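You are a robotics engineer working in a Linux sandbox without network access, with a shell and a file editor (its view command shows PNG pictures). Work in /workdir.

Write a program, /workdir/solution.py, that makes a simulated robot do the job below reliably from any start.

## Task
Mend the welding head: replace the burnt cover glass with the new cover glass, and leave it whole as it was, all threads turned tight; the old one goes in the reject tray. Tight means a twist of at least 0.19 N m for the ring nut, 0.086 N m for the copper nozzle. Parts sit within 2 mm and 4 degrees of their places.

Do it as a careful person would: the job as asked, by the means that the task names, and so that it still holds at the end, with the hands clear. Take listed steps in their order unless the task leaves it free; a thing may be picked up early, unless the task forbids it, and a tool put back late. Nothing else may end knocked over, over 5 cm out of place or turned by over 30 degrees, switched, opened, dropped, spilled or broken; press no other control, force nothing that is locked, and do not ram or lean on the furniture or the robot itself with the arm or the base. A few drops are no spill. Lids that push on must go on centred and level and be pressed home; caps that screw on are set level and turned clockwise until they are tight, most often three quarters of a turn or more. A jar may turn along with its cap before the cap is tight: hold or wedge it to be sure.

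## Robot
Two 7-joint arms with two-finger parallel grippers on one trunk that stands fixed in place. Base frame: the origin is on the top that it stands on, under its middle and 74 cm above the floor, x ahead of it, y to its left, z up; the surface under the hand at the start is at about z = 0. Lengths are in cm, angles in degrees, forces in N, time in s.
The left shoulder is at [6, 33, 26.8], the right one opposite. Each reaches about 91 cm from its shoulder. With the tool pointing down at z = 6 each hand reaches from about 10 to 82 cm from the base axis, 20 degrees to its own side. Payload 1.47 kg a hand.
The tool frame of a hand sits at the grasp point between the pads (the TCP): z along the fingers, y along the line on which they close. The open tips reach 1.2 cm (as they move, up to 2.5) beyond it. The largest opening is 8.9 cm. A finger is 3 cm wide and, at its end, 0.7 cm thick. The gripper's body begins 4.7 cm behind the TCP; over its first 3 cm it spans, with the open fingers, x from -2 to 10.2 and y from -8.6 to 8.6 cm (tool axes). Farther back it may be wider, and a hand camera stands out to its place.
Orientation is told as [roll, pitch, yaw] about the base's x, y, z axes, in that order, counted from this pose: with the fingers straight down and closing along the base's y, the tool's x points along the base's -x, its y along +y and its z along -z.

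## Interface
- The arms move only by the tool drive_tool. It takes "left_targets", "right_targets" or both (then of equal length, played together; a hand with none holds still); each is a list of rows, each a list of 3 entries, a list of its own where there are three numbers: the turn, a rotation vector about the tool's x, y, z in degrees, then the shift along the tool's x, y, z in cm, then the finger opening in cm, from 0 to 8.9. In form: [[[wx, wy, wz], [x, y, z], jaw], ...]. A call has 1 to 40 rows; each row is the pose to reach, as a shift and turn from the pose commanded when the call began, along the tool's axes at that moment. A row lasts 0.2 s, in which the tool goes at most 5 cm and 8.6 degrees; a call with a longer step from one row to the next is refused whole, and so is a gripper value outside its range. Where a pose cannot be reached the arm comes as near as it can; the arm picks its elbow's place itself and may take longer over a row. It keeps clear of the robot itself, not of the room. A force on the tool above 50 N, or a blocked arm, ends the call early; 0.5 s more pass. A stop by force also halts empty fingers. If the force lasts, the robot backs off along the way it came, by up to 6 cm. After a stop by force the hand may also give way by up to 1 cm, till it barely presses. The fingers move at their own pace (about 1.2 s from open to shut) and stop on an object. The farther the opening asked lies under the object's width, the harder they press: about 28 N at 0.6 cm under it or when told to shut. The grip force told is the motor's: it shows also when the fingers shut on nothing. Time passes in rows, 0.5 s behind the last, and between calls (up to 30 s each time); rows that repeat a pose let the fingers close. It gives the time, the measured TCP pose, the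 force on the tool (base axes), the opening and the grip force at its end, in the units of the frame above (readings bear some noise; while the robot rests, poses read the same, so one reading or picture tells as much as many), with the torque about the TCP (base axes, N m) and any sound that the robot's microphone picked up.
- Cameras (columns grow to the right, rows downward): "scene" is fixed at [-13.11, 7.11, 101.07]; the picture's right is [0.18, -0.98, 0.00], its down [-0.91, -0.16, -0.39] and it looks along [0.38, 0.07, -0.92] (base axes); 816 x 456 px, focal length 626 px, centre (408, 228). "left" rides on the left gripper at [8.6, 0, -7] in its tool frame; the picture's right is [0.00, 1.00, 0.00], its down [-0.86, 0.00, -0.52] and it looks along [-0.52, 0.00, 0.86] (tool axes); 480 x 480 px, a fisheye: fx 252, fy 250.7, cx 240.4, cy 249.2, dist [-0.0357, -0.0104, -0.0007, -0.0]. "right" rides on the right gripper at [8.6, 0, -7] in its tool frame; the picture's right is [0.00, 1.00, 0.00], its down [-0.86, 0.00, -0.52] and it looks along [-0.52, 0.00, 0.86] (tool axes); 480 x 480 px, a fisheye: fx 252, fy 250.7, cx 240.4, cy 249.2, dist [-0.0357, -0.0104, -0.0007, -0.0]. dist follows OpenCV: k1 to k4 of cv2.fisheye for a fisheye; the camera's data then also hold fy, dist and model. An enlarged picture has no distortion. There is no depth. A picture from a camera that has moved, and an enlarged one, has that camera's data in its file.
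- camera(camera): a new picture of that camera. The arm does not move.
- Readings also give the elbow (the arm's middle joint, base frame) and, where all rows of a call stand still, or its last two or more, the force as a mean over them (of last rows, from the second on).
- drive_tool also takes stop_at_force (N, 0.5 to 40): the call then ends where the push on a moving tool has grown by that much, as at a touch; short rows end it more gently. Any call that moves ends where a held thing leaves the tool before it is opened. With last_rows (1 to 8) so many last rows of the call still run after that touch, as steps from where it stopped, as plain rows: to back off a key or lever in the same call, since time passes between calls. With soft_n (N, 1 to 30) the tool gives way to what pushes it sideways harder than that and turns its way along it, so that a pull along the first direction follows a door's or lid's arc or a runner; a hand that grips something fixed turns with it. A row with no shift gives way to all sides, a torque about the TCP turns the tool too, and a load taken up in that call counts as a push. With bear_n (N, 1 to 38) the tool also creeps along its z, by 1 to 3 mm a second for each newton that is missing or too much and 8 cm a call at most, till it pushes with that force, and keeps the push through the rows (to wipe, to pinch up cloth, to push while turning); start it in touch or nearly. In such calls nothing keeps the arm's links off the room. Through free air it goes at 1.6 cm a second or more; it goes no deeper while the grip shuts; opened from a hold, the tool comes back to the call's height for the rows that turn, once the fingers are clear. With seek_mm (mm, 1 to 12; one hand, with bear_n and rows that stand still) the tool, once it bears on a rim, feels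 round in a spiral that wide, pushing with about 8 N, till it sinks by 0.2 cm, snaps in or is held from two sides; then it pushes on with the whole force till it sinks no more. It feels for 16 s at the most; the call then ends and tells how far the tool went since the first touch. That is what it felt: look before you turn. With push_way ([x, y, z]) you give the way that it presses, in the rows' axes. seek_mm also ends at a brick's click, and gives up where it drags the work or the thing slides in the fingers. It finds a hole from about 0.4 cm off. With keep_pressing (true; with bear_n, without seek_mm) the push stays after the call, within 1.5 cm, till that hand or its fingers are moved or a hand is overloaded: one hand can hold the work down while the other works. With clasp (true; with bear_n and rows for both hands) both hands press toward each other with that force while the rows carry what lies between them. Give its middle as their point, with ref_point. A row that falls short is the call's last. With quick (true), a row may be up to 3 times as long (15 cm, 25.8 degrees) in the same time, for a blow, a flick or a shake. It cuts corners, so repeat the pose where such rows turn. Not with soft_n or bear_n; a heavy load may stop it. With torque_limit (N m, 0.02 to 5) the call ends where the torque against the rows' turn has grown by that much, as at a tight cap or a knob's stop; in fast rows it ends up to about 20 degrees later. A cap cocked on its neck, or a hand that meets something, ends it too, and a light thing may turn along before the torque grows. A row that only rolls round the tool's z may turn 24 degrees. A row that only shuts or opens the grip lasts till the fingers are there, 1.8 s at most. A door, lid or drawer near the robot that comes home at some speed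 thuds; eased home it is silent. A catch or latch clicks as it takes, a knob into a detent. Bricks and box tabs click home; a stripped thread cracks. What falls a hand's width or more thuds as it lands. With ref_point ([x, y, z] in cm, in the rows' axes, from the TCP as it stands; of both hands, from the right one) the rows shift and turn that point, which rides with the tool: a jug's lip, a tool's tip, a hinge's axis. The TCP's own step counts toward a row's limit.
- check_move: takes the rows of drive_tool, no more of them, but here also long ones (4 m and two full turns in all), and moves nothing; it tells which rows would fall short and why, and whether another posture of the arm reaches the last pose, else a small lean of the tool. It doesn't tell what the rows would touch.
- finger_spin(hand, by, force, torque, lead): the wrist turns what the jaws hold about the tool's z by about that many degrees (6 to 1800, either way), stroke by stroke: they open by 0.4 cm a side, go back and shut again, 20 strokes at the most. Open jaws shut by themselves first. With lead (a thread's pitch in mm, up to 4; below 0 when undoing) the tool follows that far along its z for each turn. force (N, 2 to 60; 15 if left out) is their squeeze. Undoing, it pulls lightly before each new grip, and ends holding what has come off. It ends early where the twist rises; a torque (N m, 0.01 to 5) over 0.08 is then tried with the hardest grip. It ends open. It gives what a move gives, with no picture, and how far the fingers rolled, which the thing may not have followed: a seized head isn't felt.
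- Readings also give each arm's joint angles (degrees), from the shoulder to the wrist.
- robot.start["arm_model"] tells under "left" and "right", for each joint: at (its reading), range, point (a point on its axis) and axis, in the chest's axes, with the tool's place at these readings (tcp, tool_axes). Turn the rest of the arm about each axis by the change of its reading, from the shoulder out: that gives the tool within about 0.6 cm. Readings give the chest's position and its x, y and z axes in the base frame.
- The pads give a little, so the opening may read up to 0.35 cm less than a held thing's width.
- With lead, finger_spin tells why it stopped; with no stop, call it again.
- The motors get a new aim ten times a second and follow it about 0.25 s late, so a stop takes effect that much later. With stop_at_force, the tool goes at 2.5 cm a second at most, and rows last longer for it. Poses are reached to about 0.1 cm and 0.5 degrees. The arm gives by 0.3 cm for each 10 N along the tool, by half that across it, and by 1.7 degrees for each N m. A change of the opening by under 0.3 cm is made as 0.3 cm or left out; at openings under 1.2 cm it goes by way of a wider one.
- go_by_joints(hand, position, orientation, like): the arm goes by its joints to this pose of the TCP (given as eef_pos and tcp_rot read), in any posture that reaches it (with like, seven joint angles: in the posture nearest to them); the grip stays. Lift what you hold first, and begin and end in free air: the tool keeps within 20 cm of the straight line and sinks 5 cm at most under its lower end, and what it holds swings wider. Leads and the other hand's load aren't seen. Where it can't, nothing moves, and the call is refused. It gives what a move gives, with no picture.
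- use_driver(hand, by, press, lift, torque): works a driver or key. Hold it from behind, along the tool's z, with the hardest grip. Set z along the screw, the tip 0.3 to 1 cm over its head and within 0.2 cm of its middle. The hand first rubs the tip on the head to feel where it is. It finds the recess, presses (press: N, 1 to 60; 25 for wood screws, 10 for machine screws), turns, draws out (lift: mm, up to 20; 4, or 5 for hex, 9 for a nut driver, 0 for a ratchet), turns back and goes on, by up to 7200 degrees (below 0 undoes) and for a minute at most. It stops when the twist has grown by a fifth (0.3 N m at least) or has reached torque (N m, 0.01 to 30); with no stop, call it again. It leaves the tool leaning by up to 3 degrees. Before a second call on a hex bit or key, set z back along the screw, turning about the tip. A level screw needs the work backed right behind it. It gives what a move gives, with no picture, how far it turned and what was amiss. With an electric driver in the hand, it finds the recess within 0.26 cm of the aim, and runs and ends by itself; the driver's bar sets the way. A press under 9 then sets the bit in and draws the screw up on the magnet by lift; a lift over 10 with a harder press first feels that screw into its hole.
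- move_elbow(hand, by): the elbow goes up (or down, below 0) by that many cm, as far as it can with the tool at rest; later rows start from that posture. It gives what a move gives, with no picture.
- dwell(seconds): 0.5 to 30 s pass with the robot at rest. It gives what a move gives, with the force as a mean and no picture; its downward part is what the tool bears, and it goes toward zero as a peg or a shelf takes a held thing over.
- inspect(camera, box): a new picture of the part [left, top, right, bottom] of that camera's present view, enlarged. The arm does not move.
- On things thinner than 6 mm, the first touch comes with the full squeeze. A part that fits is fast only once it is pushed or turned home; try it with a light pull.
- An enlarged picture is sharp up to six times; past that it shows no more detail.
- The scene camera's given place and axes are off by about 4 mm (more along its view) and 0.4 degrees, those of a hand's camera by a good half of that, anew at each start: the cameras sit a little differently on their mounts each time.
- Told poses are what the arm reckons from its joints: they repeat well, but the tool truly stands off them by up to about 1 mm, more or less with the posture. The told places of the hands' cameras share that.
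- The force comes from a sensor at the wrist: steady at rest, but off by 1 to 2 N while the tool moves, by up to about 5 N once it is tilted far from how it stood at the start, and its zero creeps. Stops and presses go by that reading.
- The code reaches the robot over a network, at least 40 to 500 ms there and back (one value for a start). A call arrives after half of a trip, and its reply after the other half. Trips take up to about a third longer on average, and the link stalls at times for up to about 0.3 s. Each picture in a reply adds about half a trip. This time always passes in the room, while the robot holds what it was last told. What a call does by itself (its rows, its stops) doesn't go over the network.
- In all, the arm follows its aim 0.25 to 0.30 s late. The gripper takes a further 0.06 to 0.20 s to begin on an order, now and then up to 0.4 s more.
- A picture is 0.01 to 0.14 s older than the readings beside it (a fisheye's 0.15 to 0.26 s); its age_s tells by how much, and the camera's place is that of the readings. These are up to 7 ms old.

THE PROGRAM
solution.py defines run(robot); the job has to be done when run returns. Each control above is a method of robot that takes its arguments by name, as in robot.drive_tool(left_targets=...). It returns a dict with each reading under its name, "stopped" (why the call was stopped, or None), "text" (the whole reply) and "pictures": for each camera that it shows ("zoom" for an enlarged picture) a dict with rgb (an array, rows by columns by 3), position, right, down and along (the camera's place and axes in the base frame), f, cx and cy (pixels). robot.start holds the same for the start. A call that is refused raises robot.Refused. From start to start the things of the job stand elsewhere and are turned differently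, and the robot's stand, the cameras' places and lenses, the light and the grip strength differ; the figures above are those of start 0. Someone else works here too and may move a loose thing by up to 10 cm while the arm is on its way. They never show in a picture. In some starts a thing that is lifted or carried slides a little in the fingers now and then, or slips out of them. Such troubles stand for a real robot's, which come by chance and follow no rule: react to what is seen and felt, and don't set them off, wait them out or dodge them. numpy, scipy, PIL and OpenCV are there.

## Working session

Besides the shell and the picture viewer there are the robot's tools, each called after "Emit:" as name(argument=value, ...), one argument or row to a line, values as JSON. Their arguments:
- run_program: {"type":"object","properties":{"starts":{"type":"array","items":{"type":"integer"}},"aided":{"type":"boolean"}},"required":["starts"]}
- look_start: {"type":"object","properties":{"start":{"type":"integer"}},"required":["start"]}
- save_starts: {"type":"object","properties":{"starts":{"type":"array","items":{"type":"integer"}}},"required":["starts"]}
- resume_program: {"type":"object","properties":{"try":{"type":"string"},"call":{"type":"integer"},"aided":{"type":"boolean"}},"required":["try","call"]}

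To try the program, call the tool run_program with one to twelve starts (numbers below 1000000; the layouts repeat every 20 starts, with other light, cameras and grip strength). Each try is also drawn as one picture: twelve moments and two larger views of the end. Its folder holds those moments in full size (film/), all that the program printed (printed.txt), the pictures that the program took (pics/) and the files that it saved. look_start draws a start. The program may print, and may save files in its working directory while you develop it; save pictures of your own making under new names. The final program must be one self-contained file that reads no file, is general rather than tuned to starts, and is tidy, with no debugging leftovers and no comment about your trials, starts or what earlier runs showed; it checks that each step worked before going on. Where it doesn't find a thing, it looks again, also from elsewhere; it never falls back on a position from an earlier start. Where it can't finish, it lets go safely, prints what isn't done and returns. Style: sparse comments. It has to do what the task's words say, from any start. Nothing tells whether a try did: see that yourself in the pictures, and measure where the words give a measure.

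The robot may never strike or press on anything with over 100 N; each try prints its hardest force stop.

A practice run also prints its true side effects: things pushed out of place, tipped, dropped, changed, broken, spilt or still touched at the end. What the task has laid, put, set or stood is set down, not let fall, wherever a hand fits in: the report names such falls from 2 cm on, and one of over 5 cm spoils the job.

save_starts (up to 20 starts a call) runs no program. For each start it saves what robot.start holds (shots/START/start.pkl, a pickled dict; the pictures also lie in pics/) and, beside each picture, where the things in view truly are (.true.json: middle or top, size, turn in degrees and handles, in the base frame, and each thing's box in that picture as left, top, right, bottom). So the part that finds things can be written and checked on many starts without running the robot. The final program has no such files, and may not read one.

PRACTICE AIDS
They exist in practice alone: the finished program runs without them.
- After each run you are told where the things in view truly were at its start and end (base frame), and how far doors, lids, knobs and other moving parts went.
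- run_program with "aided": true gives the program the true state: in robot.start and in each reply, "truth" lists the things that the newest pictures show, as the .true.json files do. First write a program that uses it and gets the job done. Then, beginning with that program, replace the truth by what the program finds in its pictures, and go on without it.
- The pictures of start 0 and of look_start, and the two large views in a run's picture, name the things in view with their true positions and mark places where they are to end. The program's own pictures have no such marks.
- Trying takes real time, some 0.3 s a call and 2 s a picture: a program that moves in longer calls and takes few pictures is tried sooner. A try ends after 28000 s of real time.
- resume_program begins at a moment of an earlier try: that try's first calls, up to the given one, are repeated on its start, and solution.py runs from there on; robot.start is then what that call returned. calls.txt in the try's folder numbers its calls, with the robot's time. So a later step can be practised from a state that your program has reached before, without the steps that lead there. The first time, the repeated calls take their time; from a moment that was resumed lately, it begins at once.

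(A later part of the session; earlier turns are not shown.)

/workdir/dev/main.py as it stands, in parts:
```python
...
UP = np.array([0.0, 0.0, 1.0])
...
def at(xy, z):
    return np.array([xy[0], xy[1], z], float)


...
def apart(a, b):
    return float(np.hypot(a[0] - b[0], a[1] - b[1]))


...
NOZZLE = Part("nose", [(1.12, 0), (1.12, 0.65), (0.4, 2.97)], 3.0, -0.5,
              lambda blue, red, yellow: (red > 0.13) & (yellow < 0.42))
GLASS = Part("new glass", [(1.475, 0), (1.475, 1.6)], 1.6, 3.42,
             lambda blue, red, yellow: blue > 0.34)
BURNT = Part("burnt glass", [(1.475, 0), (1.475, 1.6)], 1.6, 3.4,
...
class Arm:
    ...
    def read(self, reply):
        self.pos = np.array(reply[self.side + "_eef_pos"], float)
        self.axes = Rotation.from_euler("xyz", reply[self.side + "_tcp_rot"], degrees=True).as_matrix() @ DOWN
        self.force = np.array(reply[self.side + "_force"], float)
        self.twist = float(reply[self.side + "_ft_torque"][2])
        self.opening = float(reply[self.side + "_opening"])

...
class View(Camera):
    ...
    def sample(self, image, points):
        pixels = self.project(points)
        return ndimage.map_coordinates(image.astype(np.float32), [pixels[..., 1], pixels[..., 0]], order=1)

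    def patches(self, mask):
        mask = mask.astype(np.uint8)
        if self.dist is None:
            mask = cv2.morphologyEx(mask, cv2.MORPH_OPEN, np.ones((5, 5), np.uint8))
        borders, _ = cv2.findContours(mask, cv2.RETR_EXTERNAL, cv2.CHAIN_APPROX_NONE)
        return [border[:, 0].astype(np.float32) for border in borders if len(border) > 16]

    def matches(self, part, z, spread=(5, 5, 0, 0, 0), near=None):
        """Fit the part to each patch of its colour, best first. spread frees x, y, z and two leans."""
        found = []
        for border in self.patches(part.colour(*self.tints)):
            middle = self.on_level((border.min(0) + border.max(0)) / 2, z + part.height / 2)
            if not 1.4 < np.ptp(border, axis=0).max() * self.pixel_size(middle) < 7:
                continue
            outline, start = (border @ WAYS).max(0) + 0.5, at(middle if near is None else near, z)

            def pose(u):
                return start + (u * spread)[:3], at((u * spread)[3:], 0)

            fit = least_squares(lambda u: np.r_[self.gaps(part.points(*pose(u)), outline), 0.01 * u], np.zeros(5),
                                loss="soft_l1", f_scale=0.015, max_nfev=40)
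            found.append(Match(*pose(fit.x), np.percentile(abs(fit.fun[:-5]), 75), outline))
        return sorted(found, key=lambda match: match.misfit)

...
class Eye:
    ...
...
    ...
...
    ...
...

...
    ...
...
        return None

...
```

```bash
        half = min(radius / lens.pixel_size(point), 230)
        middle = np.clip(lens.project(point), half, 479 - half)
        reply = self.robot.inspect(camera=self.arm.side, box=[int(v) for v in (*(middle - half), *(middle + half))])
        return View(reply["pictures"]["zoom"], self.mount, self.balance)

    def calibrate(self, part, sightings):
        """Fit the camera's mount and the place of a fixed part to its outlines; gives that place."""
        foot = sightings[0][1].foot
        spread = np.array([0.2, 0.2, 0.3, 0.25, 0.25, 0.25])

        def gaps(u):
            points = part.points(foot + at(u[6:], 0))
            return np.concatenate([Camera(view.picture, u[:6] * spread).gaps(points, match.outline)
                                   for view, match in sightings] + [0.12 * u[:6]])

        u = least_squares(gaps, np.zeros(8)).x
        self.mount = u[:6] * spread
        return foot + at(u[6:], 0)


# ---------------------------------------------------------------- bench

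def column(centre, radius, top):
    return at(centre, top) + np.concatenate([ROUND[::3] * radius, ROUND[::9] * radius / 2])


def block(centre, xs, ys, top):
    grid = np.meshgrid(*(np.linspace(a, b, int((b - a) / 1.2) + 2) for a, b in (xs, ys)), [top])
    return at(centre, 0) + np.stack(grid, -1).reshape(-1, 3)


class Bench:
    """What stands about, as points that carry the height of the thing's top."""

    GRID = np.stack(np.meshgrid(np.arange(-5.0, 70), np.arange(-40.0, 55), [0.0], indexing="ij"), -1)[:, :, 0]

    def __init__(self):
        self.leaflet = None
        self.things = {
            "mast": np.concatenate([column((0, 0), 5, 5), block((0, 0), (-12, 7.4), (-3.2, 3.2), 10.6)]
                                   + [column((x, 0), 1.9, 100) for x in (0, -3, -6)]),
            "arms": np.concatenate([column(centre, 6.5, 40) for centre in SHOULDER.values()])}

    def add_head(self, axis):
        self.things["head"] = np.concatenate([
            block(axis, (-5.6, 9.7), (-7.4, 7.4), 0.9), block(axis, (-4.2, 4.6), (-4.9, 4.9), 5.7),
            block(axis, (4.6, 12), (-1.8, 1.8), 4.9), block(axis, (-2, 2), (-6.5, -4.9), 3.6), column(axis, 2.1, 10.4)])

    def add_leaflet(self, view):
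        """The largest pale patch beyond the head; it leans back from its front edge."""
        light = view.rgb[..., 1]
        pale = (abs(view.tints[0] + 0.02) < 0.06) & (light > 0.9 * np.median(light[view.tints[0] > 0.08]))
        mask = (view.sample(pale, self.GRID) > 0.5) & (self.GRID[..., 0] > self.things["head"][:, 0].max() - 4)
        labels, count = ndimage.label(ndimage.binary_opening(mask, np.ones((2, 2))))
        if count:
            cells = self.GRID[labels == np.argmax(np.bincount(labels.ravel())[1:]) + 1]
            self.leaflet = cv2.convexHull(cells[:, :2].astype(np.float32))
            points = self.GRID[::2, ::2].reshape(-1, 3).copy()
            points[:, 2] = [min(2 * self.depth_in_leaflet(point) + 1, 27) for point in points]
            self.things["leaflet"] = points[points[:, 2] > 0]

    def depth_in_leaflet(self, point):
        return -99 if self.leaflet is None else cv2.pointPolygonTest(self.leaflet, (point[0], point[1]), True)

    def points(self):
        return np.concatenate(list(self.things.values()))

    def clearance(self, pose, jaw, hang, spare=0.0):
        """The gap round a hand that points down, leaving out what is within spare of its axis."""
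        x, y, z = ((self.points() - pose.p) @ turn(UP * pose.yaw)).T
        side = jaw / 2
        boxes = [(0, side, side, -hang), (0, 1.5, side + 0.8, -2.5), (0, 1.5, side + 1.6, -1), (0, 1.9, side + 4.2, 1.8),
                 (0, 3.8, 6.5, 4.7), (-6.3, 4.3, 2.5, 4.7), (-5, 2, 1.5, 1.5)]
        gaps = np.min([np.max([abs(x - middle) - long, abs(y) - wide, bottom - z], axis=0)
                       for middle, long, wide, bottom in boxes], axis=0)
        return gaps[np.hypot(x, y) >= spare].min()

    def free_spots(self, view, near):
        """Places on the bare table with room for the hand, best first."""
        bare = (view.tints[0] > 0.05) & (view.tints[0] < 0.24) & (view.rgb[..., 2] > 60)
        room = ndimage.distance_transform_edt(view.sample(bare, self.GRID) > 0.5)
        spots = []
        for spot, free in zip(self.GRID[::2, ::2].reshape(-1, 3), room[::2, ::2].ravel()):
            if free >= 4 and 12 < spot[0] < 48 and abs(spot[1]) < 45 and apart(spot, SHOULDER["right"]) > 20:
                gaps = {name: np.hypot(*(points - spot).T[:2]).min() for name, points in self.things.items()}
                crowding = sum(max(0, (5 if name in ("head", "tray") else 12) - gap) for name, gap in gaps.items())
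                spots.append((4 * crowding + 4 * max(0, 6 - free) + apart(spot, near), spot))
        return [spot for _, spot in sorted(spots, key=lambda entry: entry[0])]


# ---------------------------------------------------------------- the job

class Repair:
    LOOKOUTS = [(25, 0, 36), (28, -16, 36), (27, 16, 36), (38, -6, 38), (20, -8, 26)]
    HUBS = [(x, y) for x in (17, 22, 28) for y in (-16, -6, 4, 14)]

    def __init__(self, robot):
        self.robot = robot
        self.arm = Arm(robot, "right")
        self.eye = Eye(robot, self.arm)
        self.bench = Bench()
        self.held = ()
        self.hang = 0.0
        self.head = self.tray = self.stroke = None
        self.places = {}

    # ---- getting about

    def plan(self, goal, *then):
        """A clear route to the goal from which the arm also reaches the poses after it."""
        start = self.arm.aim
        height = 19.0 if self.head is None else self.bench.things["nose"][0, 2]
        height = max(10.6, height) + max(self.hang, 2.5) + 1.8
        rise, drop = (pose.at_height(max(height, pose.p[2])) for pose in (start, goal))
        routes = [[goal], [rise, drop, goal]]
        for hub in self.HUBS:
            hub = at(hub, max(rise.p[2], drop.p[2]))
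            routes.append([rise, Pose(hub, start.yaw), Pose(hub, goal.yaw), drop, goal])

        def cost(route):
            track = path([start, *route], 2.5, 20, 20)
            gaps = [self.bench.clearance(pose, self.arm.opening, self.hang) for pose in track]
            return len(track) + sum(30 * max(0, 1.5 - gap) + max(0, 3 - gap) for gap in gaps)

        if apart(start.p, goal.p) < 2 and start.yaw == goal.yaw:
            routes = routes[:1]
        return next((route for route in sorted(routes, key=cost)[:4] if self.arm.reaches(*route, *then)), None)

    def travel(self, goal, *then):
        route = self.plan(goal, *then)
        return route is not None and self.arm.move(*route, rest=1)

    def hover(self, point, low, high):
        """Go over the point, turned so that the hand fits when it comes down to the height low."""
        def cost(yaw):
            gap = self.bench.clearance(Pose(at(point, low), yaw), self.arm.opening + 0.8, 0, spare=2.8)
            return 400 * max(0, 0.8 - gap) + 60 * max(0, 2 - gap) + abs(yaw) - 20 * (yaw == self.arm.aim.yaw)

        most = bearing(point[:2] - SHOULDER["right"]) - 10
        for yaw in sorted((yaw for yaw in range(-300, 120, 15) if most - 340 < yaw < most), key=cost)[:12]:
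            if self.travel(Pose(at(point, high), yaw), Pose(at(point, low), yaw)):
                return
        raise Trouble(f"the hand cannot get to {np.round(point[:2])}")

    def touch_down(self, z, force=4.0):
        """Lower until something bears the load; gives how far above z that was."""
        self.arm.move(self.arm.aim.at_height(min(z + 1.3, self.arm.aim.p[2])), step=1.5, stop_at_force=8)
        self.arm.move(self.arm.aim.at_height(z - 0.7), step=0.2, stop_at_force=force)
        return self.arm.pos[2] - z

    def rise(self, z):
        self.arm.move(self.arm.aim.at_height(z), step=2.5, rest=1)

    # ---- finding things

    def views(self):
        """Wide pictures, from where the hand is and then from other places."""
        yield self.eye.wide()
        for lookout in self.LOOKOUTS:
            if self.travel(Pose(lookout, 0)):
                yield self.eye.wide()

    def spot(self, view, part, z):
        for match in view.matches(part, z):
            if match.misfit < 0.22 and apart(match.foot, (22, 0)) < 42 and self.bench.depth_in_leaflet(match.foot) < 0:
                return match.foot
        return None

    def search(self, part, z):
        for view in self.views():
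            foot = self.spot(view, part, z)
            if foot is not None:
                return foot
        raise Trouble(f"the {part.name} is not to be seen")

    def measure(self, part, foot, spread=(1, 1, 0, 0, 0)):
        view = self.eye.close(foot + UP * part.height / 2)
        found = view.matches(part, foot[2], spread, foot)
        return view, found[0] if found and found[0].misfit < 0.08 else None

    def close_in(self, part, foot, low, high):
        """Hover over the part and measure it, following it if it has been moved."""
        for _ in range(5):
            self.hover(foot, low, high)
            _, match = self.measure(part, foot)
            if match and apart(match.foot, foot) < 1.2:
                return match.foot
            foot = match.foot if match else self.search(part, foot[2])
        raise Trouble(f"the {part.name} cannot be made out")

    def find_tray(self):
        for view in self.views():
            _, red, yellow = view.tints
            for border in view.patches((yellow > 0.2) & (red < 0.2)):
                outline = view.on_level(border, 2.0)[:, :2].astype(np.float32)
                middle, size, angle = cv2.minAreaRect(outline)
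                if abs(max(size) - 11.2) < 1.3 and abs(min(size) - 9.2) < 1.3:
                    corners = cv2.boxPoints((middle, size, angle))
                    rim = np.concatenate([np.linspace(a, b, 10) for a, b in zip(corners, np.roll(corners, 1, 0))])
                    self.bench.things["tray"] = np.column_stack([rim, np.full(len(rim), 2.5)])
                    self.tray = at(middle, TRAY_FLOOR)
                    return
        raise Trouble("the reject tray is not to be seen")

    def find_head(self):
        for view in self.views():
            seen = [match.foot for match in view.matches(NOZZLE, NOZZLE_HOME) if match.misfit < 0.22]
            if seen:
                self.head = min(seen, key=lambda foot: foot[0])
                self.bench.add_head(self.head)
                self.bench.add_leaflet(view)
                self.put_on_map(NOZZLE, self.head)
                return view
        raise Trouble("the welding head is not to be seen")

    def put_on_map(self, part, foot):
        self.places[part.name] = foot
        self.bench.things[part.name] = column(foot, 2.6 if part is NOZZLE else 1.5, foot[2] + 3.2)

    def sight_head(self):
        """See the nozzle from several sides, which also tells how the camera sits on the hand."""
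        sightings = []
        for height, yaw in ((27, -30), (21.5, -30), (21.5, 55), (27, 55), (24, 10), (24, -70)):
            if len(sightings) < 3 and self.travel(Pose(at(self.head, height) + (0.5, -1, 0) - 1.5 * heading(90), yaw)):
                view, match = self.measure(NOZZLE, self.head)
                if match:
                    sightings.append((view, match))
        if len(sightings) < 3:
            raise Trouble("the nozzle cannot be made out")
        self.head = self.eye.calibrate(NOZZLE, sightings)
        self.bench.add_head(self.head)

    # ---- the ring nut

    def nut_pose(self, yaw, z=NUT_GRIP):
        return Pose(at(self.head, z), yaw)

    def find_stroke(self):
        """The widest run of yaws through which the open hand can turn round the nut."""
        self.stroke = (0, 0)
        for middle in (0, -200, 55, -120):
            route = self.plan(self.nut_pose(middle, 21.5), self.nut_pose(middle))
            ends = [middle, middle]
            for side, step in enumerate((-11.25, 11.25) if route else ()):
                while abs(ends[side] + step - middle) <= (101.25 if step < 0 else 56.25):
                    pose = self.nut_pose(ends[side] + step)
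                    if self.bench.clearance(pose, NUT_JAW, 0, spare=2.8) < 0.5:
                        break
                    if not self.arm.reaches(*route, self.nut_pose(middle), pose):
                        break
                    ends[side] += step
            self.stroke = max(self.stroke, tuple(ends), key=np.ptp)
            if np.ptp(self.stroke) >= 78:
                break
        if np.ptp(self.stroke) < 20:
            raise Trouble("there is no room to turn the ring nut")

    def grip_nut(self):
        self.arm.set_jaw(4.5)
        if not 4.8 < self.arm.opening < 5.4:
            raise Trouble("the ring nut is not between the fingers")

    def screw(self, yaw, **options):
        """Turn the gripped nut to this yaw, following its thread."""
        start = self.arm.aim
        end = self.nut_pose(yaw, start.p[2] + NUT_PITCH * (yaw - start.yaw) / 360)
        count = max(1, int(np.ceil(abs(yaw - start.yaw) / 22.6)))
        return self.arm.play([start.toward(end, (i + 1) / count) for i in range(count)], **options)

    def regrip_nut(self, yaw):
        self.arm.set_jaw(NUT_JAW)
        self.arm.move(self.nut_pose(self.arm.aim.yaw, self.arm.aim.p[2]), self.nut_pose(yaw, self.arm.aim.p[2]))
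        self.grip_nut()

    def undo_nut(self):
        first, last = self.stroke
        if not self.travel(self.nut_pose(first, 21.5), self.nut_pose(first)):
            raise Trouble("the hand cannot get to the ring nut")
        self.arm.move(self.nut_pose(first, 17.5), step=2.5)
        if not self.arm.move(self.nut_pose(first), step=0.5, stop_at_force=8):
            raise Trouble("the hand met something on its way to the ring nut")
        self.grip_nut()
        turned = 0
        while turned < 2500:
            self.screw(last)
            turned += last - first
            if turned > 1080:
                before = self.arm.aim
                if self.arm.move(before.shifted(UP * 0.8), step=0.1, stop_at_force=6):
                    self.held, self.hang = (NOZZLE,), 7.6
                    del self.bench.things["nose"]
                    self.bench.things["nose"] = column(self.head, 2.1, 10.4)
                    self.rise(20.5)
                    return
                self.arm.move(before.at_height(min(before.p[2], NUT_GRIP + 0.45)))
            self.regrip_nut(first)
        raise Trouble("the ring nut does not come off")

    def tighten_nut(self):
        first, last = self.stroke
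        turned = 0
        while turned < 2000:
            start = self.arm.aim.yaw
            free = self.screw(first, torque_limit=0.15)
            turned += start - self.arm.aim.yaw
            if not free:
                break
            self.regrip_nut(last)
        if not 800 < turned < 2000:
            raise Trouble("the ring nut does not run down its thread")
        self.arm.set_jaw(NUT_JAW)
        self.arm.move(self.nut_pose(self.arm.aim.yaw + 22.5 * ((last - self.arm.aim.yaw) // 22.5), NUT_GRIP))
        zero, most = self.arm.twist, 0.0
        self.grip_nut()
        for _ in range(30):
            if self.arm.aim.yaw - 3 < first:
                self.regrip_nut(last)
            self.screw(self.arm.aim.yaw - 3)
            most = max(most, self.arm.twist - zero)
            if most > 0.31:
                break
        self.release(NUT_JAW)
        self.rise(21.5)
        if most < 0.22:
            raise Trouble("the ring nut does not get tight")

    # ---- carrying

    def release(self, jaw):
        self.arm.set_jaw(jaw)
        self.held, self.hang = (), 0.0

    def in_hand(self):
        """Where the foot of the load is from the TCP, and how it leans."""
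        base, top = self.held[0], self.held[-1]
        below = sum(part.height for part in self.held[:-1])
        foot = self.arm.pos - UP * (0.95 if base is NOZZLE else base.grip - below)
        _, match = self.measure(top, foot, (0.1, 0.1, 0.6, 3, 3))
        if match is None:
            raise Trouble(f"the {top.name} is not in the fingers")
        return match.foot - foot, match.lean

    def pick(self, parts, foot):
        """Take the pile of parts from under the hovering hand."""
        base, high = parts[0], self.arm.aim.p[2]
        grip = Pose(at(foot, foot[2] + base.grip), self.arm.aim.yaw)
        self.arm.move(grip.at_height(high), grip.at_height(min(high, grip.p[2] + 3.5)), step=2.5)
        if not self.arm.move(grip, step=0.5, stop_at_force=6):
            raise Trouble(f"the hand met something on its way to the {base.name}")
        width = 5.1 if base is NOZZLE else 3.0
        self.arm.set_jaw(width - 0.65)
        if abs(self.arm.opening - width) > 0.3:
            raise Trouble(f"the {base.name} is not between the fingers")
        self.held, self.hang = parts, 7.6 if base is NOZZLE else 3.5
        self.bench.things.pop(base.name, None) if base is not NOZZLE else None
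        self.rise(high)

    def set_down(self, foot, jaw):
        """Set the load on what is under it, with its foot at this point."""
        base = self.held[0]
        goal = Pose(at(foot, foot[2] + base.grip), self.arm.aim.yaw)
        self.arm.move(goal.at_height(self.arm.aim.p[2]), rest=1)
        shift, lean = self.in_hand()
        gap = self.touch_down(goal.p[2] - shift[2])
        if gap > 0.4:
            raise Trouble(f"the {base.name} does not go down")
        self.release(jaw)

    def run(self):
        arm = self.arm
        Arm(self.robot, "left").park()
        arm.move(Pose(at(self.LOOKOUTS[0], arm.aim.p[2]), 0), rest=1)
        survey = self.find_head()
        self.put_on_map(GLASS, self.search(GLASS, 0))
        self.find_tray()
        arm.set_jaw(NUT_JAW)
        self.sight_head()
        self.find_stroke()
        spot = self.bench.free_spots(survey, self.head)[0]
        self.undo_nut()

        self.hover(spot, 6.1, 12)
        self.set_down(at(spot, NOZZLE_STANDING), 6.2)
        self.rise(14)
        self.put_on_map(NOZZLE, at(spot, NOZZLE_STANDING))

        arm.set_jaw(RING_JAW)
        self.hover(self.head, SEAT + BURNT.grip, 16.5)
        self.measure(SEAL, at(self.head, SEAT + 2.6))
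        self.pick((GAS, SEAL), at(self.head, SEAT + 1.6))
        glass = self.close_in(GLASS, self.places[GLASS.name], GLASS.grip, 10)
        self.set_down(at(glass, 1.6), RING_JAW)
        self.rise(10)
        self.measure(SEAL, at(glass, 2.6))

        self.hover(self.head, SEAT + BURNT.grip, 15)
        self.measure(BURNT, at(self.head, SEAT))
        self.pick((BURNT,), at(self.head, SEAT))
        self.hover(self.tray, TRAY_FLOOR + BURNT.grip, 14)
        self.find_tray()
        self.set_down(self.tray, RING_JAW)
        self.rise(10)
        self.measure(BURNT, self.tray)

        seal = self.close_in(SEAL, at(glass, 2.6), GLASS.grip, 10)
        self.pick((GLASS, GAS, SEAL), at(seal, 0))
        self.hover(self.head, SEAT + GLASS.grip, 13.5)
        self.set_down(at(self.head, SEAT), RING_JAW)
        self.rise(16.5)
        self.measure(SEAL, at(self.head, SEAT + 2.6))

        arm.set_jaw(6.2)
        nose = self.close_in(NOZZLE, self.places[NOZZLE.name], 6.1, 14)
        self.pick((NOZZLE,), nose)
        self.bench.things["nose"] = column(self.head, 2.1, 10.4)
        if not self.travel(self.nut_pose(self.stroke[1], 20), self.nut_pose(self.stroke[1])):
            raise Trouble("the hand cannot get to the head")
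        self.in_hand()
        if self.touch_down(NUT_GRIP + 0.45, 5) > 0.5:
            raise Trouble("the nose does not go down")
        self.tighten_nut()
        self.measure(NOZZLE, self.head)
        self.rise(30)


def run(robot):
    try:
        Repair(robot).run()
    except Trouble as trouble:
        print("Not done:", trouble)
E
cat > dev/dbg.py <<'E'


# ================================================================ dev logging
import pickle, time as _time
_LOG = open('log.txt', 'w'); _STATE = {'truth': {}, 'clock': 0, 'n': 0}; _SHOTS = []
def log(*a):
    print(*a, file=_LOG); _LOG.flush()
def _fmt(v):
    if isinstance(v, Part): return v.name
    if isinstance(v, View): return 'view'
    if isinstance(v, Match): return f'Match({np.round(v.foot,2)}, lean {np.round(v.lean[:2],1)}, misfit {v.misfit:.3f})'
    if isinstance(v, Pose): return f'Pose({np.round(v.p,2)},{v.yaw:.0f})'
    if isinstance(v, np.ndarray): return str(np.round(v, 2))
    if isinstance(v, (tuple, list)): return '(' + ', '.join(_fmt(x) for x in v[:8]) + ')'
    if isinstance(v, float): return f'{v:.2f}'
    return str(v)[:60]
class _Spy:
    def __init__(s, robot): s._r = robot; s.start = robot.start; s.Refused = robot.Refused; s._see(robot.start)
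    def _see(s, r):
        _STATE['clock'] = r.get('clock', _STATE['clock'])
        for t in r.get('truth') or []:
            if 'centre' in t and t['name'] not in ('leaflet', 'bench bin'):
                new = (t['centre'], t['tilt'], t['yaw']); old = _STATE['truth'].get(t['name'])
                if old is None or np.abs(np.subtract(old[0], new[0])).max() > 0.01 or old[1] != new[1]:
                    log('        *', t['name'], t['centre'], 'tilt', t['tilt'], 'yaw', t['yaw']); _STATE['truth'][t['name']] = new
    def __getattr__(s, name):
        def call(**kw):
            _STATE['n'] += 1
            r = getattr(s._r, name)(**kw); k = 'left' if 'left_targets' in kw else 'right'
            ex = ' / '.join(l for l in r['text'].split('\n') if not l.startswith(('left_', 'right_', 'chest', 'clock', 'head pan', 'truth')) and 'joints allow' not in l)
            if name == 'drive_tool':
                log(f"    [{_STATE['n']}] t={r['clock']} n={len(kw[k+'_targets'])} p={r[k+'_eef_pos']} rpy={r[k+'_tcp_rot']} F={r[k+'_force']} T={r[k+'_ft_torque'][2]} o={r[k+'_opening']} g={r[k+'_grasp_force']}", ex[:170])
            elif name == 'check_move':
                if 'fall short' in r['text']: log(f"    [{_STATE['n']}] check:", ex[:150])
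            else:
                log(f"    [{_STATE['n']}] {name}", ex[:60] if name not in ('camera', 'inspect') else '')
            s._see(r)
            return r
        return call
def _wrap(cls, name, enter=True):
    f = getattr(cls, name)
    def g(self, *a, **k):
        if enter: log(f'> {name}', _fmt(a))
        out = f(self, *a, **k)
        if out is not None: log(f'< {name}', '' if enter else _fmt(a), '=', _fmt(out))
        return out
    setattr(cls, name, g)
for _n, _f in list(vars(Repair).items()):
    if callable(_f) and not _n.startswith('_') and _n not in ('nut_pose', 'views', 'plan', 'screw', 'grip_nut', 'regrip_nut', 'rise', 'release', 'put_on_map', 'run', 'travel'):
        _wrap(Repair, _n, _n not in ('spot',))
_wrap(Eye, 'calibrate', False)
_matches = View.matches
def _logmatches(self, part, z, *a, **k):
    out = _matches(self, part, z, *a, **k)
    log('      matches', part.name, _fmt(out[:3]))
    _SHOTS.append(dict(call=_STATE['n'], part=part.name, z=z, args=a, mount=_STATE['job'].eye.mount, balance=_STATE['job'].eye.balance, truth=dict(_STATE['truth']), pos=_STATE['job'].arm.pos))
    pickle.dump(_SHOTS, open('shots.pkl', 'wb'))
    return out
View.matches = _logmatches
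_init = Repair.__init__
def _loginit(self, robot): _STATE['job'] = self; _init(self, robot)
Repair.__init__ = _loginit
_run = run
def run(robot):
    _run(_Spy(robot)); print('t', _STATE['clock'], 'calls', _STATE['n'])
E
cat > dev/t6.py <<'E'
import pickle, json, glob, os, time
os.chdir('/workdir'); exec(open('dev/main.py').read())
def truth(ts, name):
    for t in ts:
        if t['name'] == name and 'centre' in t: return t
class R: pass
ims=[]
sets=[(f's{k}',pickle.load(open(f'shots/{k}/start.pkl','rb')),None,json.load(open(f'shots/{k}/pics/000_right.true.json'))) for k in range(20)]
for k in [1,2,3,5,7,13,14,18]:
    d=pickle.load(open(f'runs/013_start{k}/data.pkl','rb'))[0]; sets.append((f'r{k}',sets[k][1],d['pic'],d['truth']))
for name,s,pic,t in sets:
    t=t if isinstance(t,list) else t['things']
    r=R(); r.start=s; job=Repair(r); v=View(pic or s['pictures']['right'],job.eye.mount,job.eye.balance); job.views=lambda:[v]
    out=name; t0=time.time()
    try:
        job.find_head(); out+=f" head {np.round(job.head[:2]-truth(t,'copper nozzle')['centre'][:2],1)} {[round(m.misfit,2) for m in v.matches(NOZZLE,14.3)][:3]}"
        g=job.search(GLASS,0); job.put_on_map(GLASS,g); out+=f" glass {np.round(g[:2]-truth(t,'new cover glass')['centre'][:2],1)} {[round(m.misfit,2) for m in v.matches(GLASS,0)][:3]}"
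        job.find_tray(); out+=f" tray {np.round(job.tray[:2]-(truth(t,'reject tray') or {'centre':[0,0]})['centre'][:2],1)}"
    except Trouble as e: out+=' '+str(e)
    im=v.picture['rgb'].copy()
    if job.head is not None:
        sp=job.bench.free_spots(v,job.head)[0]; out+=f' spot {sp[:2]}'
        for u in v.project(job.bench.things.get('leaflet',np.zeros((1,3)))*[1,1,0]): cv2.circle(im,tuple(u.astype(int)),1,(255,0,0),-1)
        for u in v.project(sp+ROUND*2.6): cv2.circle(im,tuple(u.astype(int)),1,(0,255,0),-1)
    ims.append(cv2.resize(im[:400],(280,233),interpolation=cv2.INTER_AREA)); print(out.replace('np.float64',''), round(time.time()-t0,1))
cv2.imwrite('/tmp/a.png',np.vstack([np.hstack(ims[i:i+7]) for i in range(0,28,7)])[:,:,::-1])
E
python3 dev/t6.py
```

```text
s0 head [ 0.  -0.4] [(0.07), (0.39), (0.88)] glass [-0.  -0.2] [(0.07)] tray [ 0.2 -0.2] spot [21. 44.] 0.2
s1 head [-0.1 -0.1] [(0.06), (0.39), (0.8)] glass [-0.2 -0.1] [(0.11), (0.61), (1.95)] tray [-0.1 -0.1] spot [13. 14.] 0.2
s2 head [ 0.1 -0.5] [(0.1), (0.54), (0.84)] glass [ 0.1 -0.3] [(0.13), (0.59), (0.7)] tray [ 0.1 -0.4] spot [33. 10.] 0.3
s3 head [-0.2  0.3] [(0.14), (0.32), (1.0)] the new glass is not to be seen spot [23. -4.] 0.1
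s4 head [ 0. -0.] [(0.13), (0.45), (0.9)] glass [ 0.1 -0.1] [(0.08), (0.63)] tray [ 0.1 -0.1] spot [33. 12.] 0.1
s5 head [ 0.2 -0.3] [(0.07), (0.36), (0.94)] the new glass is not to be seen spot [13. 14.] 0.1
s6 head [ 0.2 -0.4] [(0.08), (0.31), (0.81)] glass [ 0.  -0.2] [(0.04)] tray [ 0.2 -0.1] spot [13. 14.] 0.1
s7 head [-0.1  0. ] [(0.13), (0.52), (0.91)] the new glass is not to be seen spot [27. 34.] 0.1
s8 head [ 0.1 -0. ] [(0.04), (0.27), (0.3)] glass [-0.1 -0. ] [(0.06), (0.7), (1.25)] tray [-0.  -0.1] spot [35. 38.] 0.3
s9 head [0.1 0.1] [(0.05), (0.33), (0.67)] glass [-0.  0.] [(0.05), (0.65)] tray [ 17.2 -13.3] spot [13. 14.] 0.1
s10 head [-0.1  0. ] [(0.05), (0.45), (0.77)] glass [-0.3 -0. ] [(0.06), (0.65), (0.87)] tray [ 13.5 -17.8] spot [27. 24.] 0.1
s11 head [0.3 0. ] [(0.05), (0.32), (0.36)] glass [0.2 0.2] [(0.02)] tray [0.2 0.1] spot [13. 14.] 0.2
s12 head [ 0.2 -0.1] [(0.11), (0.59)] glass [ 0.1 -0. ] [(0.15), (1.99)] tray [ 0.1 -0. ] spot [23. 42.] 0.1
s13 head [-0.  -0.1] [(0.05), (0.43), (0.7)] glass [ 0. -0.] [(0.08), (0.67)] tray [ 0.  -0.1] spot [29. 36.] 0.2
s14 head [ 0.2 -0.3] [(0.09), (0.3), (0.5)] glass [ 0.3 -0.4] [(0.09), (0.64), (0.72)] tray [12.7  0.2] spot [21. 44.] 0.2
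s15 head [ 0.2 -0. ] [(0.11), (0.42), (0.98)] glass [0.3 0. ] [(0.1), (0.81), (1.03)] tray [ 0.2 -0. ] spot [13. 14.] 0.1
s16 head [-0.1 -0.5] [(0.06), (0.39), (0.51)] glass [-0.1 -0.2] [(0.09)] tray [-0.2 -0.2] spot [17. 14.] 0.1
s17 the welding head is not to be seen 0.0
s18 head [ 0.2 -0.4] [(0.04), (0.36), (0.77)] glass [ 0.5 -0.3] [(0.11)] tray [ 0.4 -0.1] spot [23.  6.] 0.2
s19 head [-0.1 -0.3] [(0.08), (0.39), (0.7)] glass [-0.1 -0.2] [(0.03)] tray [-0.2 -0.2] spot [21. 10.] 0.1
r1 head [-0.2 -0.2] [(0.06), (0.48), (1.04)] glass [-0.2 -0.2] [(0.14), (0.93), (1.87)] tray [-0.3 -0. ] spot [23. 24.] 0.1
r2 head [-0.1 -0.5] [(0.11), (0.53), (0.56)] the new glass is not to be seen spot [35. 12.] 0.1
r3 head [-0.3  0.2] [(0.1), (0.6)] the new glass is not to be seen spot [23. -4.] 0.1
r5 head [ 0.  -0.2] [(0.08), (0.61)] glass [ 0.1 -0.2] [(0.08)] tray [ 26.4 -18.6] spot [13. 14.] 0.1
r7 head [0. 0.] [(0.16), (0.5)] the new glass is not to be seen spot [27. 34.] 0.1
r13 head [-0.3 -0.3] [(0.1), (0.41), (1.0)] glass [-0.2 -0.1] [(0.08), (0.74), (1.92)] tray [-0.2  0. ] spot [25. 36.] 0.1
r14 head [ 0.1 -0.3] [(0.1), (0.34), (0.53)] glass [ 0.2 -0.4] [(0.07), (0.78), (0.86)] tray [ 0.1 -0.3] spot [21. 44.] 0.2
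r18 head [ 0.1 -0.4] [(0.06), (0.32), (0.78)] glass [ 0.4 -0.3] [(0.07)] tray [ 0.3 -0.1] spot [23.  6.] 0.1
```

View /tmp/a.png

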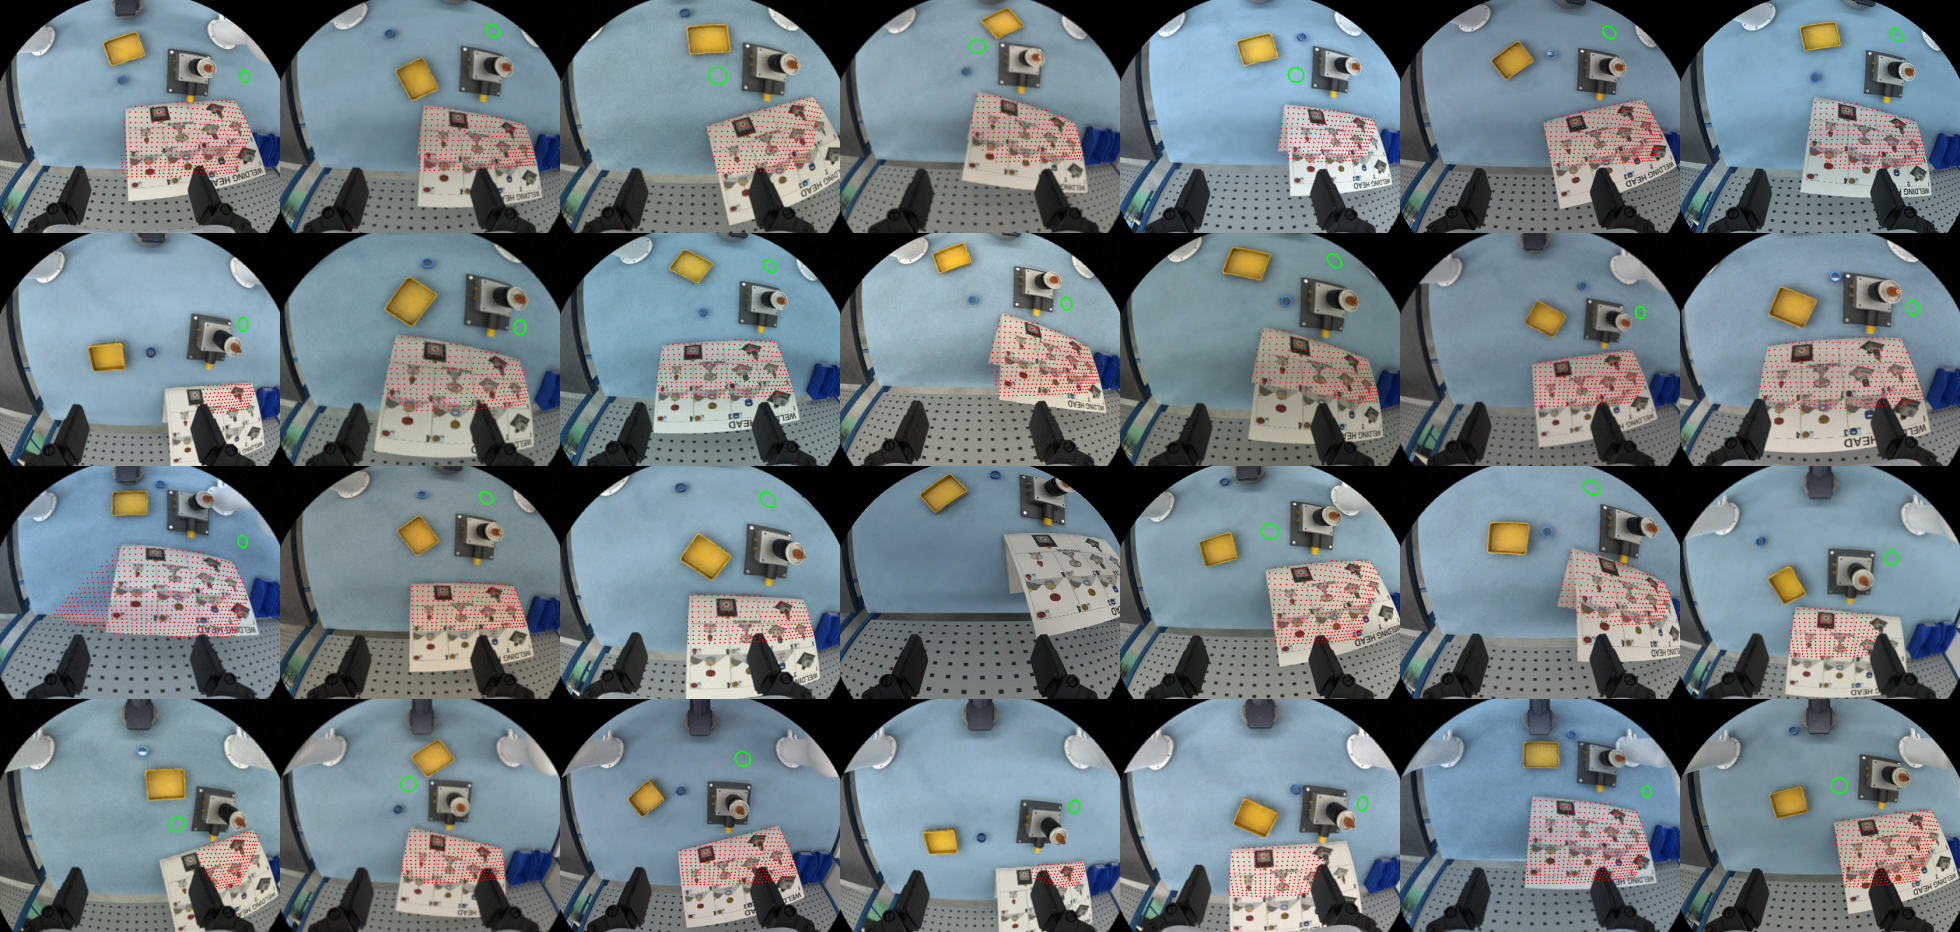

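```bash
cd /workdir && python3 - <<'E'
s=open('dev/main.py').read()
a=s.index('    def add_leaflet'); b=s.index('    def points(self):\n        return np.concatenate(list')
s=s[:a]+'''    def add_leaflet(self, view):
        """The leaflet is pale, stands beyond the head and leans back from its front edge."""
        light = view.rgb[..., 1]
        pale = (abs(view.tints[0] + 0.02) < 0.06) & (light > 0.9 * np.median(light[view.tints[0] > 0.08]))
        mask = (view.sample(pale, self.GRID) > 0.5) & (self.GRID[..., 0] > self.things["head"][:, 0].max() - 2)
        mask = ndimage.binary_opening(ndimage.binary_closing(mask, np.ones((3, 3))), np.ones((2, 7)))
        depth = np.cumsum(np.maximum.accumulate(mask, axis=0), axis=0)
        points = (self.GRID + np.minimum(2 * depth, 27)[..., None] * UP)[::2, ::2].reshape(-1, 3)
        self.things["leaflet"] = points[points[:, 2] > 0]

    def on_leaflet(self, point):
        return bool((np.hypot(*(self.things["leaflet"] - point).T[:2]) < 1.5).any())

'''+s[b:]
s=s.replace("        self.leaflet = None\n","").replace("self.bench.depth_in_leaflet(match.foot) < 0","not self.bench.on_leaflet(match.foot)")
s=s.replace("blue > 0.34","blue > 0.24")
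s=s.replace("+ apart(spot, near), spot))","+ apart(spot, near) + 0.5 * spot[1], spot))").replace("12 < spot[0] < 48 and abs(spot[1]) < 45","14 < spot[0] < 48 and -30 < spot[1] < near[1]")
s=s.replace("for name, points in self.things.items()}","for name, points in self.things.items() if len(points)}")
open('dev/main.py','w').write(s)
E
python3 dev/t6.py | cut -c1-150; cat > dev/t7.py <<'E'
import pickle, json, glob, os, time
os.chdir('/workdir'); exec(open('dev/main.py').read())
def truth(ts, name):
    for t in ts:
        if t['name'] == name and 'centre' in t: return t
class R: pass
for th in (0.24,0.3,0.36):
  GLASS=GLASS._replace(colour=lambda b,r,y:b>th); E=[]
  for k in [1,3,5,7,13,14,18]:
    D=pickle.load(open(f'runs/013_start{k}/data.pkl','rb')); r=R(); r.start=pickle.load(open(f'shots/{k}/start.pkl','rb')); job=Repair(r); e=job.eye
    H=at(truth(D[1]['truth'],'copper nozzle')['centre'],14.3); S=[]
    for x in D[2:5]:
        v=View(x['pic'],e.mount,e.balance); S.append((v,v.matches(NOZZLE,14.3,(1,1,0,0,0),H)[0]))
    h=e.calibrate(NOZZLE,S)
    for i,x in enumerate(D[5:9]):
        G=np.array(truth(x['truth'],'new cover glass')['centre'])-.8*UP; v=View(x['pic'],e.mount,e.balance)
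        m=v.matches(GLASS,G[2],(1,1,0,0,0) if i<2 else (.1,.1,.6,3,3),G)[0]; E.append(np.r_[m.foot-G,m.lean[:2],m.misfit])
  E=np.array(E).reshape(7,4,6); print(th); print(np.hstack([E.mean(0),E.std(0)]).round(3))
E
python3 dev/t7.py
```

```text
s0 head [ 0.  -0.4] [(0.07), (0.39), (0.88)] glass [ 0.  -0.3] [(0.22), (1.15)] tray [ 0.2 -0.2] spot [ 19. -14.] 0.1
s1 head [-0.1 -0.1] [(0.06), (0.39), (0.8)] glass [-0.2 -0.1] [(0.14)] tray [-0.1 -0.1] spot [23. -4.] 0.1
s2 head [ 0.1 -0.5] [(0.1), (0.54), (0.84)] glass [ 0.1 -0.3] [(0.08)] tray [ 0.1 -0.4] spot [33. 10.] 0.1
s3 head [-0.2  0.3] [(0.14), (0.32), (1.0)] glass [-0.3  0.3] [(0.2), (0.61)] tray [13.7  3.9] spot [ 19. -12.] 0.1
s4 head [ 0. -0.] [(0.13), (0.45), (0.9)] glass [ 0.  -0.1] [(0.17)] tray [ 0.1 -0.1] spot [33. 10.] 0.1
s5 head [ 0.2 -0.3] [(0.07), (0.36), (0.94)] the new glass is not to be seen spot [33. -4.] 0.1
s6 head [ 0.2 -0.4] [(0.08), (0.31), (0.81)] the new glass is not to be seen spot [29. -6.] 0.1
s7 head [-0.1  0. ] [(0.13), (0.52), (0.91)] glass [ 0.  -0.1] [(0.11)] tray [ 0.  -0.1] spot [27.  6.] 0.1
s8 head [ 0.1 -0. ] [(0.04), (0.27), (0.3)] glass [-0.1 -0. ] [(0.21)] tray [-0.  -0.1] spot [23. -6.] 0.1
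s9 head [0.1 0.1] [(0.05), (0.33), (0.67)] the new glass is not to be seen spot [27. -6.] 0.1
s10 head [-0.1  0. ] [(0.05), (0.45), (0.77)] the new glass is not to be seen spot [21. -6.] 0.1
s11 head [0.3 0. ] [(0.05), (0.32), (0.36)] glass [0.2 0.2] [(0.21)] tray [0.2 0.1] spot [ 29. -16.] 0.1
s12 head [ 0.2 -0.1] [(0.11), (0.59)] the new glass is not to be seen spot [21. 10.] 0.1
s13 head [-0.  -0.1] [(0.05), (0.43), (0.7)] glass [ 0.1 -0. ] [(0.22), (0.56), (1.04)] tray [ 0.  -0.1] spot [19. -6.] 0.1
s14 head [ 0.2 -0.3] [(0.09), (0.3), (0.5)] glass [ 0.3 -0.3] [(0.16)] tray [12.7  0.2] spot [ 17. -12.] 0.1
s15 head [ 0.2 -0. ] [(0.11), (0.42), (0.98)] the new glass is not to be seen spot [21. -4.] 0.1
s16 head [-0.1 -0.5] [(0.06), (0.39), (0.51)] glass [-0.  -0.2] [(0.12)] tray [-0.2 -0.2] spot [27.  0.] 0.1
s17 the welding head is not to be seen 0.0
s18 head [ 0.2 -0.4] [(0.04), (0.36), (0.77)] glass [ 0.5 -0.3] [(0.12)] tray [ 0.4 -0.1] spot [23.  6.] 0.1
s19 head [-0.1 -0.3] [(0.08), (0.39), (0.7)] the new glass is not to be seen spot [27.  6.] 0.1
r1 head [-0.2 -0.2] [(0.06), (0.48), (1.04)] glass [-0.3 -0.2] [(0.13)] tray [-0.3 -0. ] spot [21. -4.] 0.1
r2 head [-0.1 -0.5] [(0.11), (0.53), (0.56)] the new glass is not to be seen spot [33. 10.] 0.1
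r3 head [-0.3  0.2] [(0.1), (0.6)] glass [-0.4  0.2] [(0.06), (0.48)] tray [-0.3  0.3] spot [ 19. -12.] 0.1
r5 head [ 0.  -0.2] [(0.08), (0.61)] glass [ 0.1 -0.2] [(0.16)] tray [ 26.4 -18.6] spot [ 37. -12.] 0.1
r7 head [0. 0.] [(0.16), (0.5)] glass [ 0.1 -0.1] [(0.05)] tray [ 0.1 -0. ] spot [27.  6.] 0.1
r13 head [-0.3 -0.3] [(0.1), (0.41), (1.0)] glass [-0.1 -0.2] [(0.15)] tray [-0.2  0. ] spot [19. -6.] 0.1
r14 head [ 0.1 -0.3] [(0.1), (0.34), (0.53)] glass [ 0.2 -0.3] [(0.21)] tray [ 0.1 -0.3] spot [ 17. -12.] 0.1
r18 head [ 0.1 -0.4] [(0.06), (0.32), (0.78)] glass [ 0.3 -0.3] [(0.17)] tray [ 0.3 -0.1] spot [23.  6.] 0.1
0.24
[[-3.900e-02 -4.000e-03  0.000e+00  0.000e+00  0.000e+00  2.900e-02
   7.100e-02  5.500e-02  0.000e+00  0.000e+00  0.000e+00  7.000e-03]
 [-5.700e-02 -1.300e-02  0.000e+00  0.000e+00  0.000e+00  2.800e-02
   5.300e-02  6.800e-02  0.000e+00  0.000e+00  0.000e+00  8.000e-03]
 [-1.300e-01 -2.600e-02  1.090e-01 -4.500e-02  1.705e+00  9.000e-03
   7.700e-02  5.900e-02  4.300e-02  4.640e-01  1.760e-01  1.000e-03]
 [-1.110e-01  0.000e+00  8.500e-02  8.200e-02  1.096e+00  9.000e-03
   5.300e-02  5.400e-02  4.600e-02  3.800e-01  4.510e-01  2.000e-03]]
0.3
[[-0.033 -0.004  0.     0.     0.     0.021  0.071  0.055  0.     0.
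   0.     0.005]
 [-0.051 -0.013  0.     0.     0.     0.019  0.055  0.067  0.     0.
   0.     0.007]
 [-0.061 -0.029  0.04  -0.     1.102  0.008  0.08   0.054  0.041  0.249
   0.386  0.002]
 [-0.053 -0.002  0.024  0.096  0.656  0.009  0.052  0.05   0.046  0.254
   0.403  0.002]]
0.36
[[-0.029 -0.005  0.     0.     0.     0.017  0.071  0.055  0.     0.
   0.     0.003]
 [-0.048 -0.013  0.     0.     0.     0.013  0.056  0.068  0.     0.
   0.     0.005]
 [-0.011 -0.026 -0.012  0.298  0.698  0.01   0.079  0.05   0.038  0.292
   0.333  0.002]
 [-0.008 -0.004 -0.021  0.118  0.387  0.011  0.054  0.05   0.045  0.283
   0.43   0.002]]
```

```bash
cd /workdir && python3 - <<'E'
s=open('dev/main.py').read()
s=s.replace("blue > 0.24","blue > 0.36",1)
s=s.replace('''        for border in self.patches(part.colour(*self.tints)):
''','''        gains = (1,) if self.dist is None else (1, 1.3, 1.7)
        for border in (b for gain in gains for b in self.patches(part.colour(*(gain * t for t in self.tints)))):
''')
open('dev/main.py','w').write(s)
E
python3 dev/t6.py | grep -c "tray \["; python3 dev/t6.py | grep "not to"; cat dev/main.py dev/dbg.py > solution.py
```

```text
27
s17 the welding head is not to be seen 0.1
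```

Emit:
run_program(
  starts=[1,2,14,18],
  aided=true,
)

```text
start 1: the program ran to its end; ended at 16 s after 22 calls; force stops 0; side effects: none; picture: runs/014_start1/film.png
truly, at the start (base frame, cm): new cover glass middle [17.8, -18.8, 0.8], turned 64.0 degrees; nose cone middle [27.0, 10.0, 11.4], turned -90.0 degrees; spatter shield middle [27.0, 10.0, 13.9], turned -90.0 degrees; ring nut middle [27.0, 10.0, 9.0], turned -90.0 degrees; copper nozzle middle [27.0, 10.0, 15.8], turned -90.0 degrees; reject tray top [33.3, -10.7, 0.4], turned -154.0 degrees; leaflet middle [53.9, 11.2, 13.3], turned -97.0 degrees; reject tray middle [33.3, -10.7, 1.3], turned -154.0 degrees
truly, at the end (base frame, cm): new cover glass middle [17.8, -18.8, 0.8], turned 64.0 degrees; nose cone middle [27.0, 10.0, 11.4], turned -90.0 degrees; spatter shield middle [27.0, 10.0, 13.9], turned -90.0 degrees; ring nut middle [27.0, 10.0, 9.0], turned -90.0 degrees; copper nozzle middle [27.0, 10.0, 15.8], turned -90.0 degrees; reject tray top [33.3, -10.7, 0.4], turned -154.0 degrees; reject tray middle [33.3, -10.7, 1.3], turned -154.0 degrees; leaflet middle [53.9, 11.2, 13.3], turned -97.0 degrees
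Not done: there is no room to turn the ring nut
t 14.5 calls 22

start 2: the program ran to its end; ended at 16 s after 28 calls; force stops 0; side effects: none; picture: runs/014_start2/film.png
truly, at the start (base frame, cm): new cover glass middle [12.1, 0.9, 0.8], turned 85.0 degrees; nose cone middle [27.0, 25.0, 11.4], turned -90.0 degrees; spatter shield middle [27.0, 25.0, 13.9], turned -90.0 degrees; ring nut middle [27.0, 25.0, 9.0], turned -90.0 degrees; copper nozzle middle [27.0, 25.0, 15.8], turned -90.0 degrees; reject tray top [21.6, 7.5, 0.4], turned -84.0 degrees; leaflet middle [51.1, 30.2, 13.3], turned -71.0 degrees; reject tray middle [21.6, 7.5, 1.3], turned -84.0 degrees
truly, at the end (base frame, cm): new cover glass middle [12.1, 0.9, 0.8], turned 85.0 degrees; nose cone middle [27.0, 25.0, 11.4], turned -90.0 degrees; spatter shield middle [27.0, 25.0, 13.9], turned -90.0 degrees; ring nut middle [27.0, 25.0, 9.0], turned -90.0 degrees; copper nozzle middle [27.0, 25.0, 15.8], turned -90.0 degrees; reject tray top [21.6, 7.5, 0.4], turned -84.0 degrees; reject tray middle [21.6, 7.5, 1.3], turned -84.0 degrees; leaflet middle [51.1, 30.2, 13.3], turned -71.0 degrees
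Not done: there is no room to turn the ring nut
t 14.7 calls 28

start 14: the program ran to its end; ended at 18 s after 22 calls; force stops 0; side effects: none; picture: runs/014_start14/film.png
truly, at the start (base frame, cm): new cover glass middle [4.6, 10.3, 0.8], turned 76.0 degrees; nose cone middle [12.0, 20.0, 11.4], turned -90.0 degrees; spatter shield middle [12.0, 20.0, 13.9], turned -90.0 degrees; ring nut middle [12.0, 20.0, 9.0], turned -90.0 degrees; copper nozzle middle [12.0, 20.0, 15.8], turned -90.0 degrees; reject tray top [12.6, 0.5, 0.4], turned -90.0 degrees; leaflet middle [38.3, 17.9, 13.3], turned -94.0 degrees; bench bin middle [43.0, 78.0, 4.3], turned -93.0 degrees; bench bin middle [43.0, 62.0, 4.3], turned -90.0 degrees
truly, at the end (base frame, cm): new cover glass middle [4.6, 10.3, 0.8], turned 76.0 degrees; nose cone middle [12.0, 20.0, 11.4], turned -90.0 degrees; spatter shield middle [12.0, 20.0, 13.9], turned -90.0 degrees; ring nut middle [12.0, 20.0, 9.0], turned -90.0 degrees; copper nozzle middle [12.0, 20.0, 15.8], turned -90.0 degrees; reject tray top [12.6, 0.5, 0.4], turned -90.0 degrees; reject tray middle [12.6, 0.5, 1.3], turned -90.0 degrees; leaflet middle [38.3, 17.9, 13.3], turned -94.0 degrees
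Not done: there is no room to turn the ring nut
t 15.5 calls 22

start 18: the program ran to its end; ended at 20 s after 22 calls; force stops 0; side effects: none; picture: runs/014_start18/film.png
truly, at the start (base frame, cm): new cover glass middle [3.5, -7.9, 0.8], turned -82.0 degrees; nose cone middle [17.0, 20.0, 11.4], turned -90.0 degrees; spatter shield middle [17.0, 20.0, 13.9], turned -90.0 degrees; ring nut middle [17.0, 20.0, 9.0], turned -90.0 degrees; copper nozzle middle [17.0, 20.0, 15.8], turned -90.0 degrees; reject tray top [27.8, -10.0, 0.4], turned -79.0 degrees; leaflet middle [41.2, 27.2, 13.3], turned -80.0 degrees; bench bin middle [48.0, 62.0, 4.3], turned -90.0 degrees; reject tray middle [27.8, -10.0, 1.3], turned -79.0 degrees
truly, at the end (base frame, cm): new cover glass middle [3.5, -7.9, 0.8], turned -82.0 degrees; nose cone middle [17.0, 20.0, 11.4], turned -90.0 degrees; spatter shield middle [17.0, 20.0, 13.9], turned -90.0 degrees; ring nut middle [17.0, 20.0, 9.0], turned -90.0 degrees; copper nozzle middle [17.0, 20.0, 15.8], turned -90.0 degrees; reject tray top [27.8, -10.0, 0.4], turned -79.0 degrees; leaflet middle [41.2, 27.2, 13.3], turned -80.0 degrees; reject tray middle [27.8, -10.0, 1.3], turned -79.0 degrees
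Not done: there is no room to turn the ring nut
t 17.4 calls 22
```

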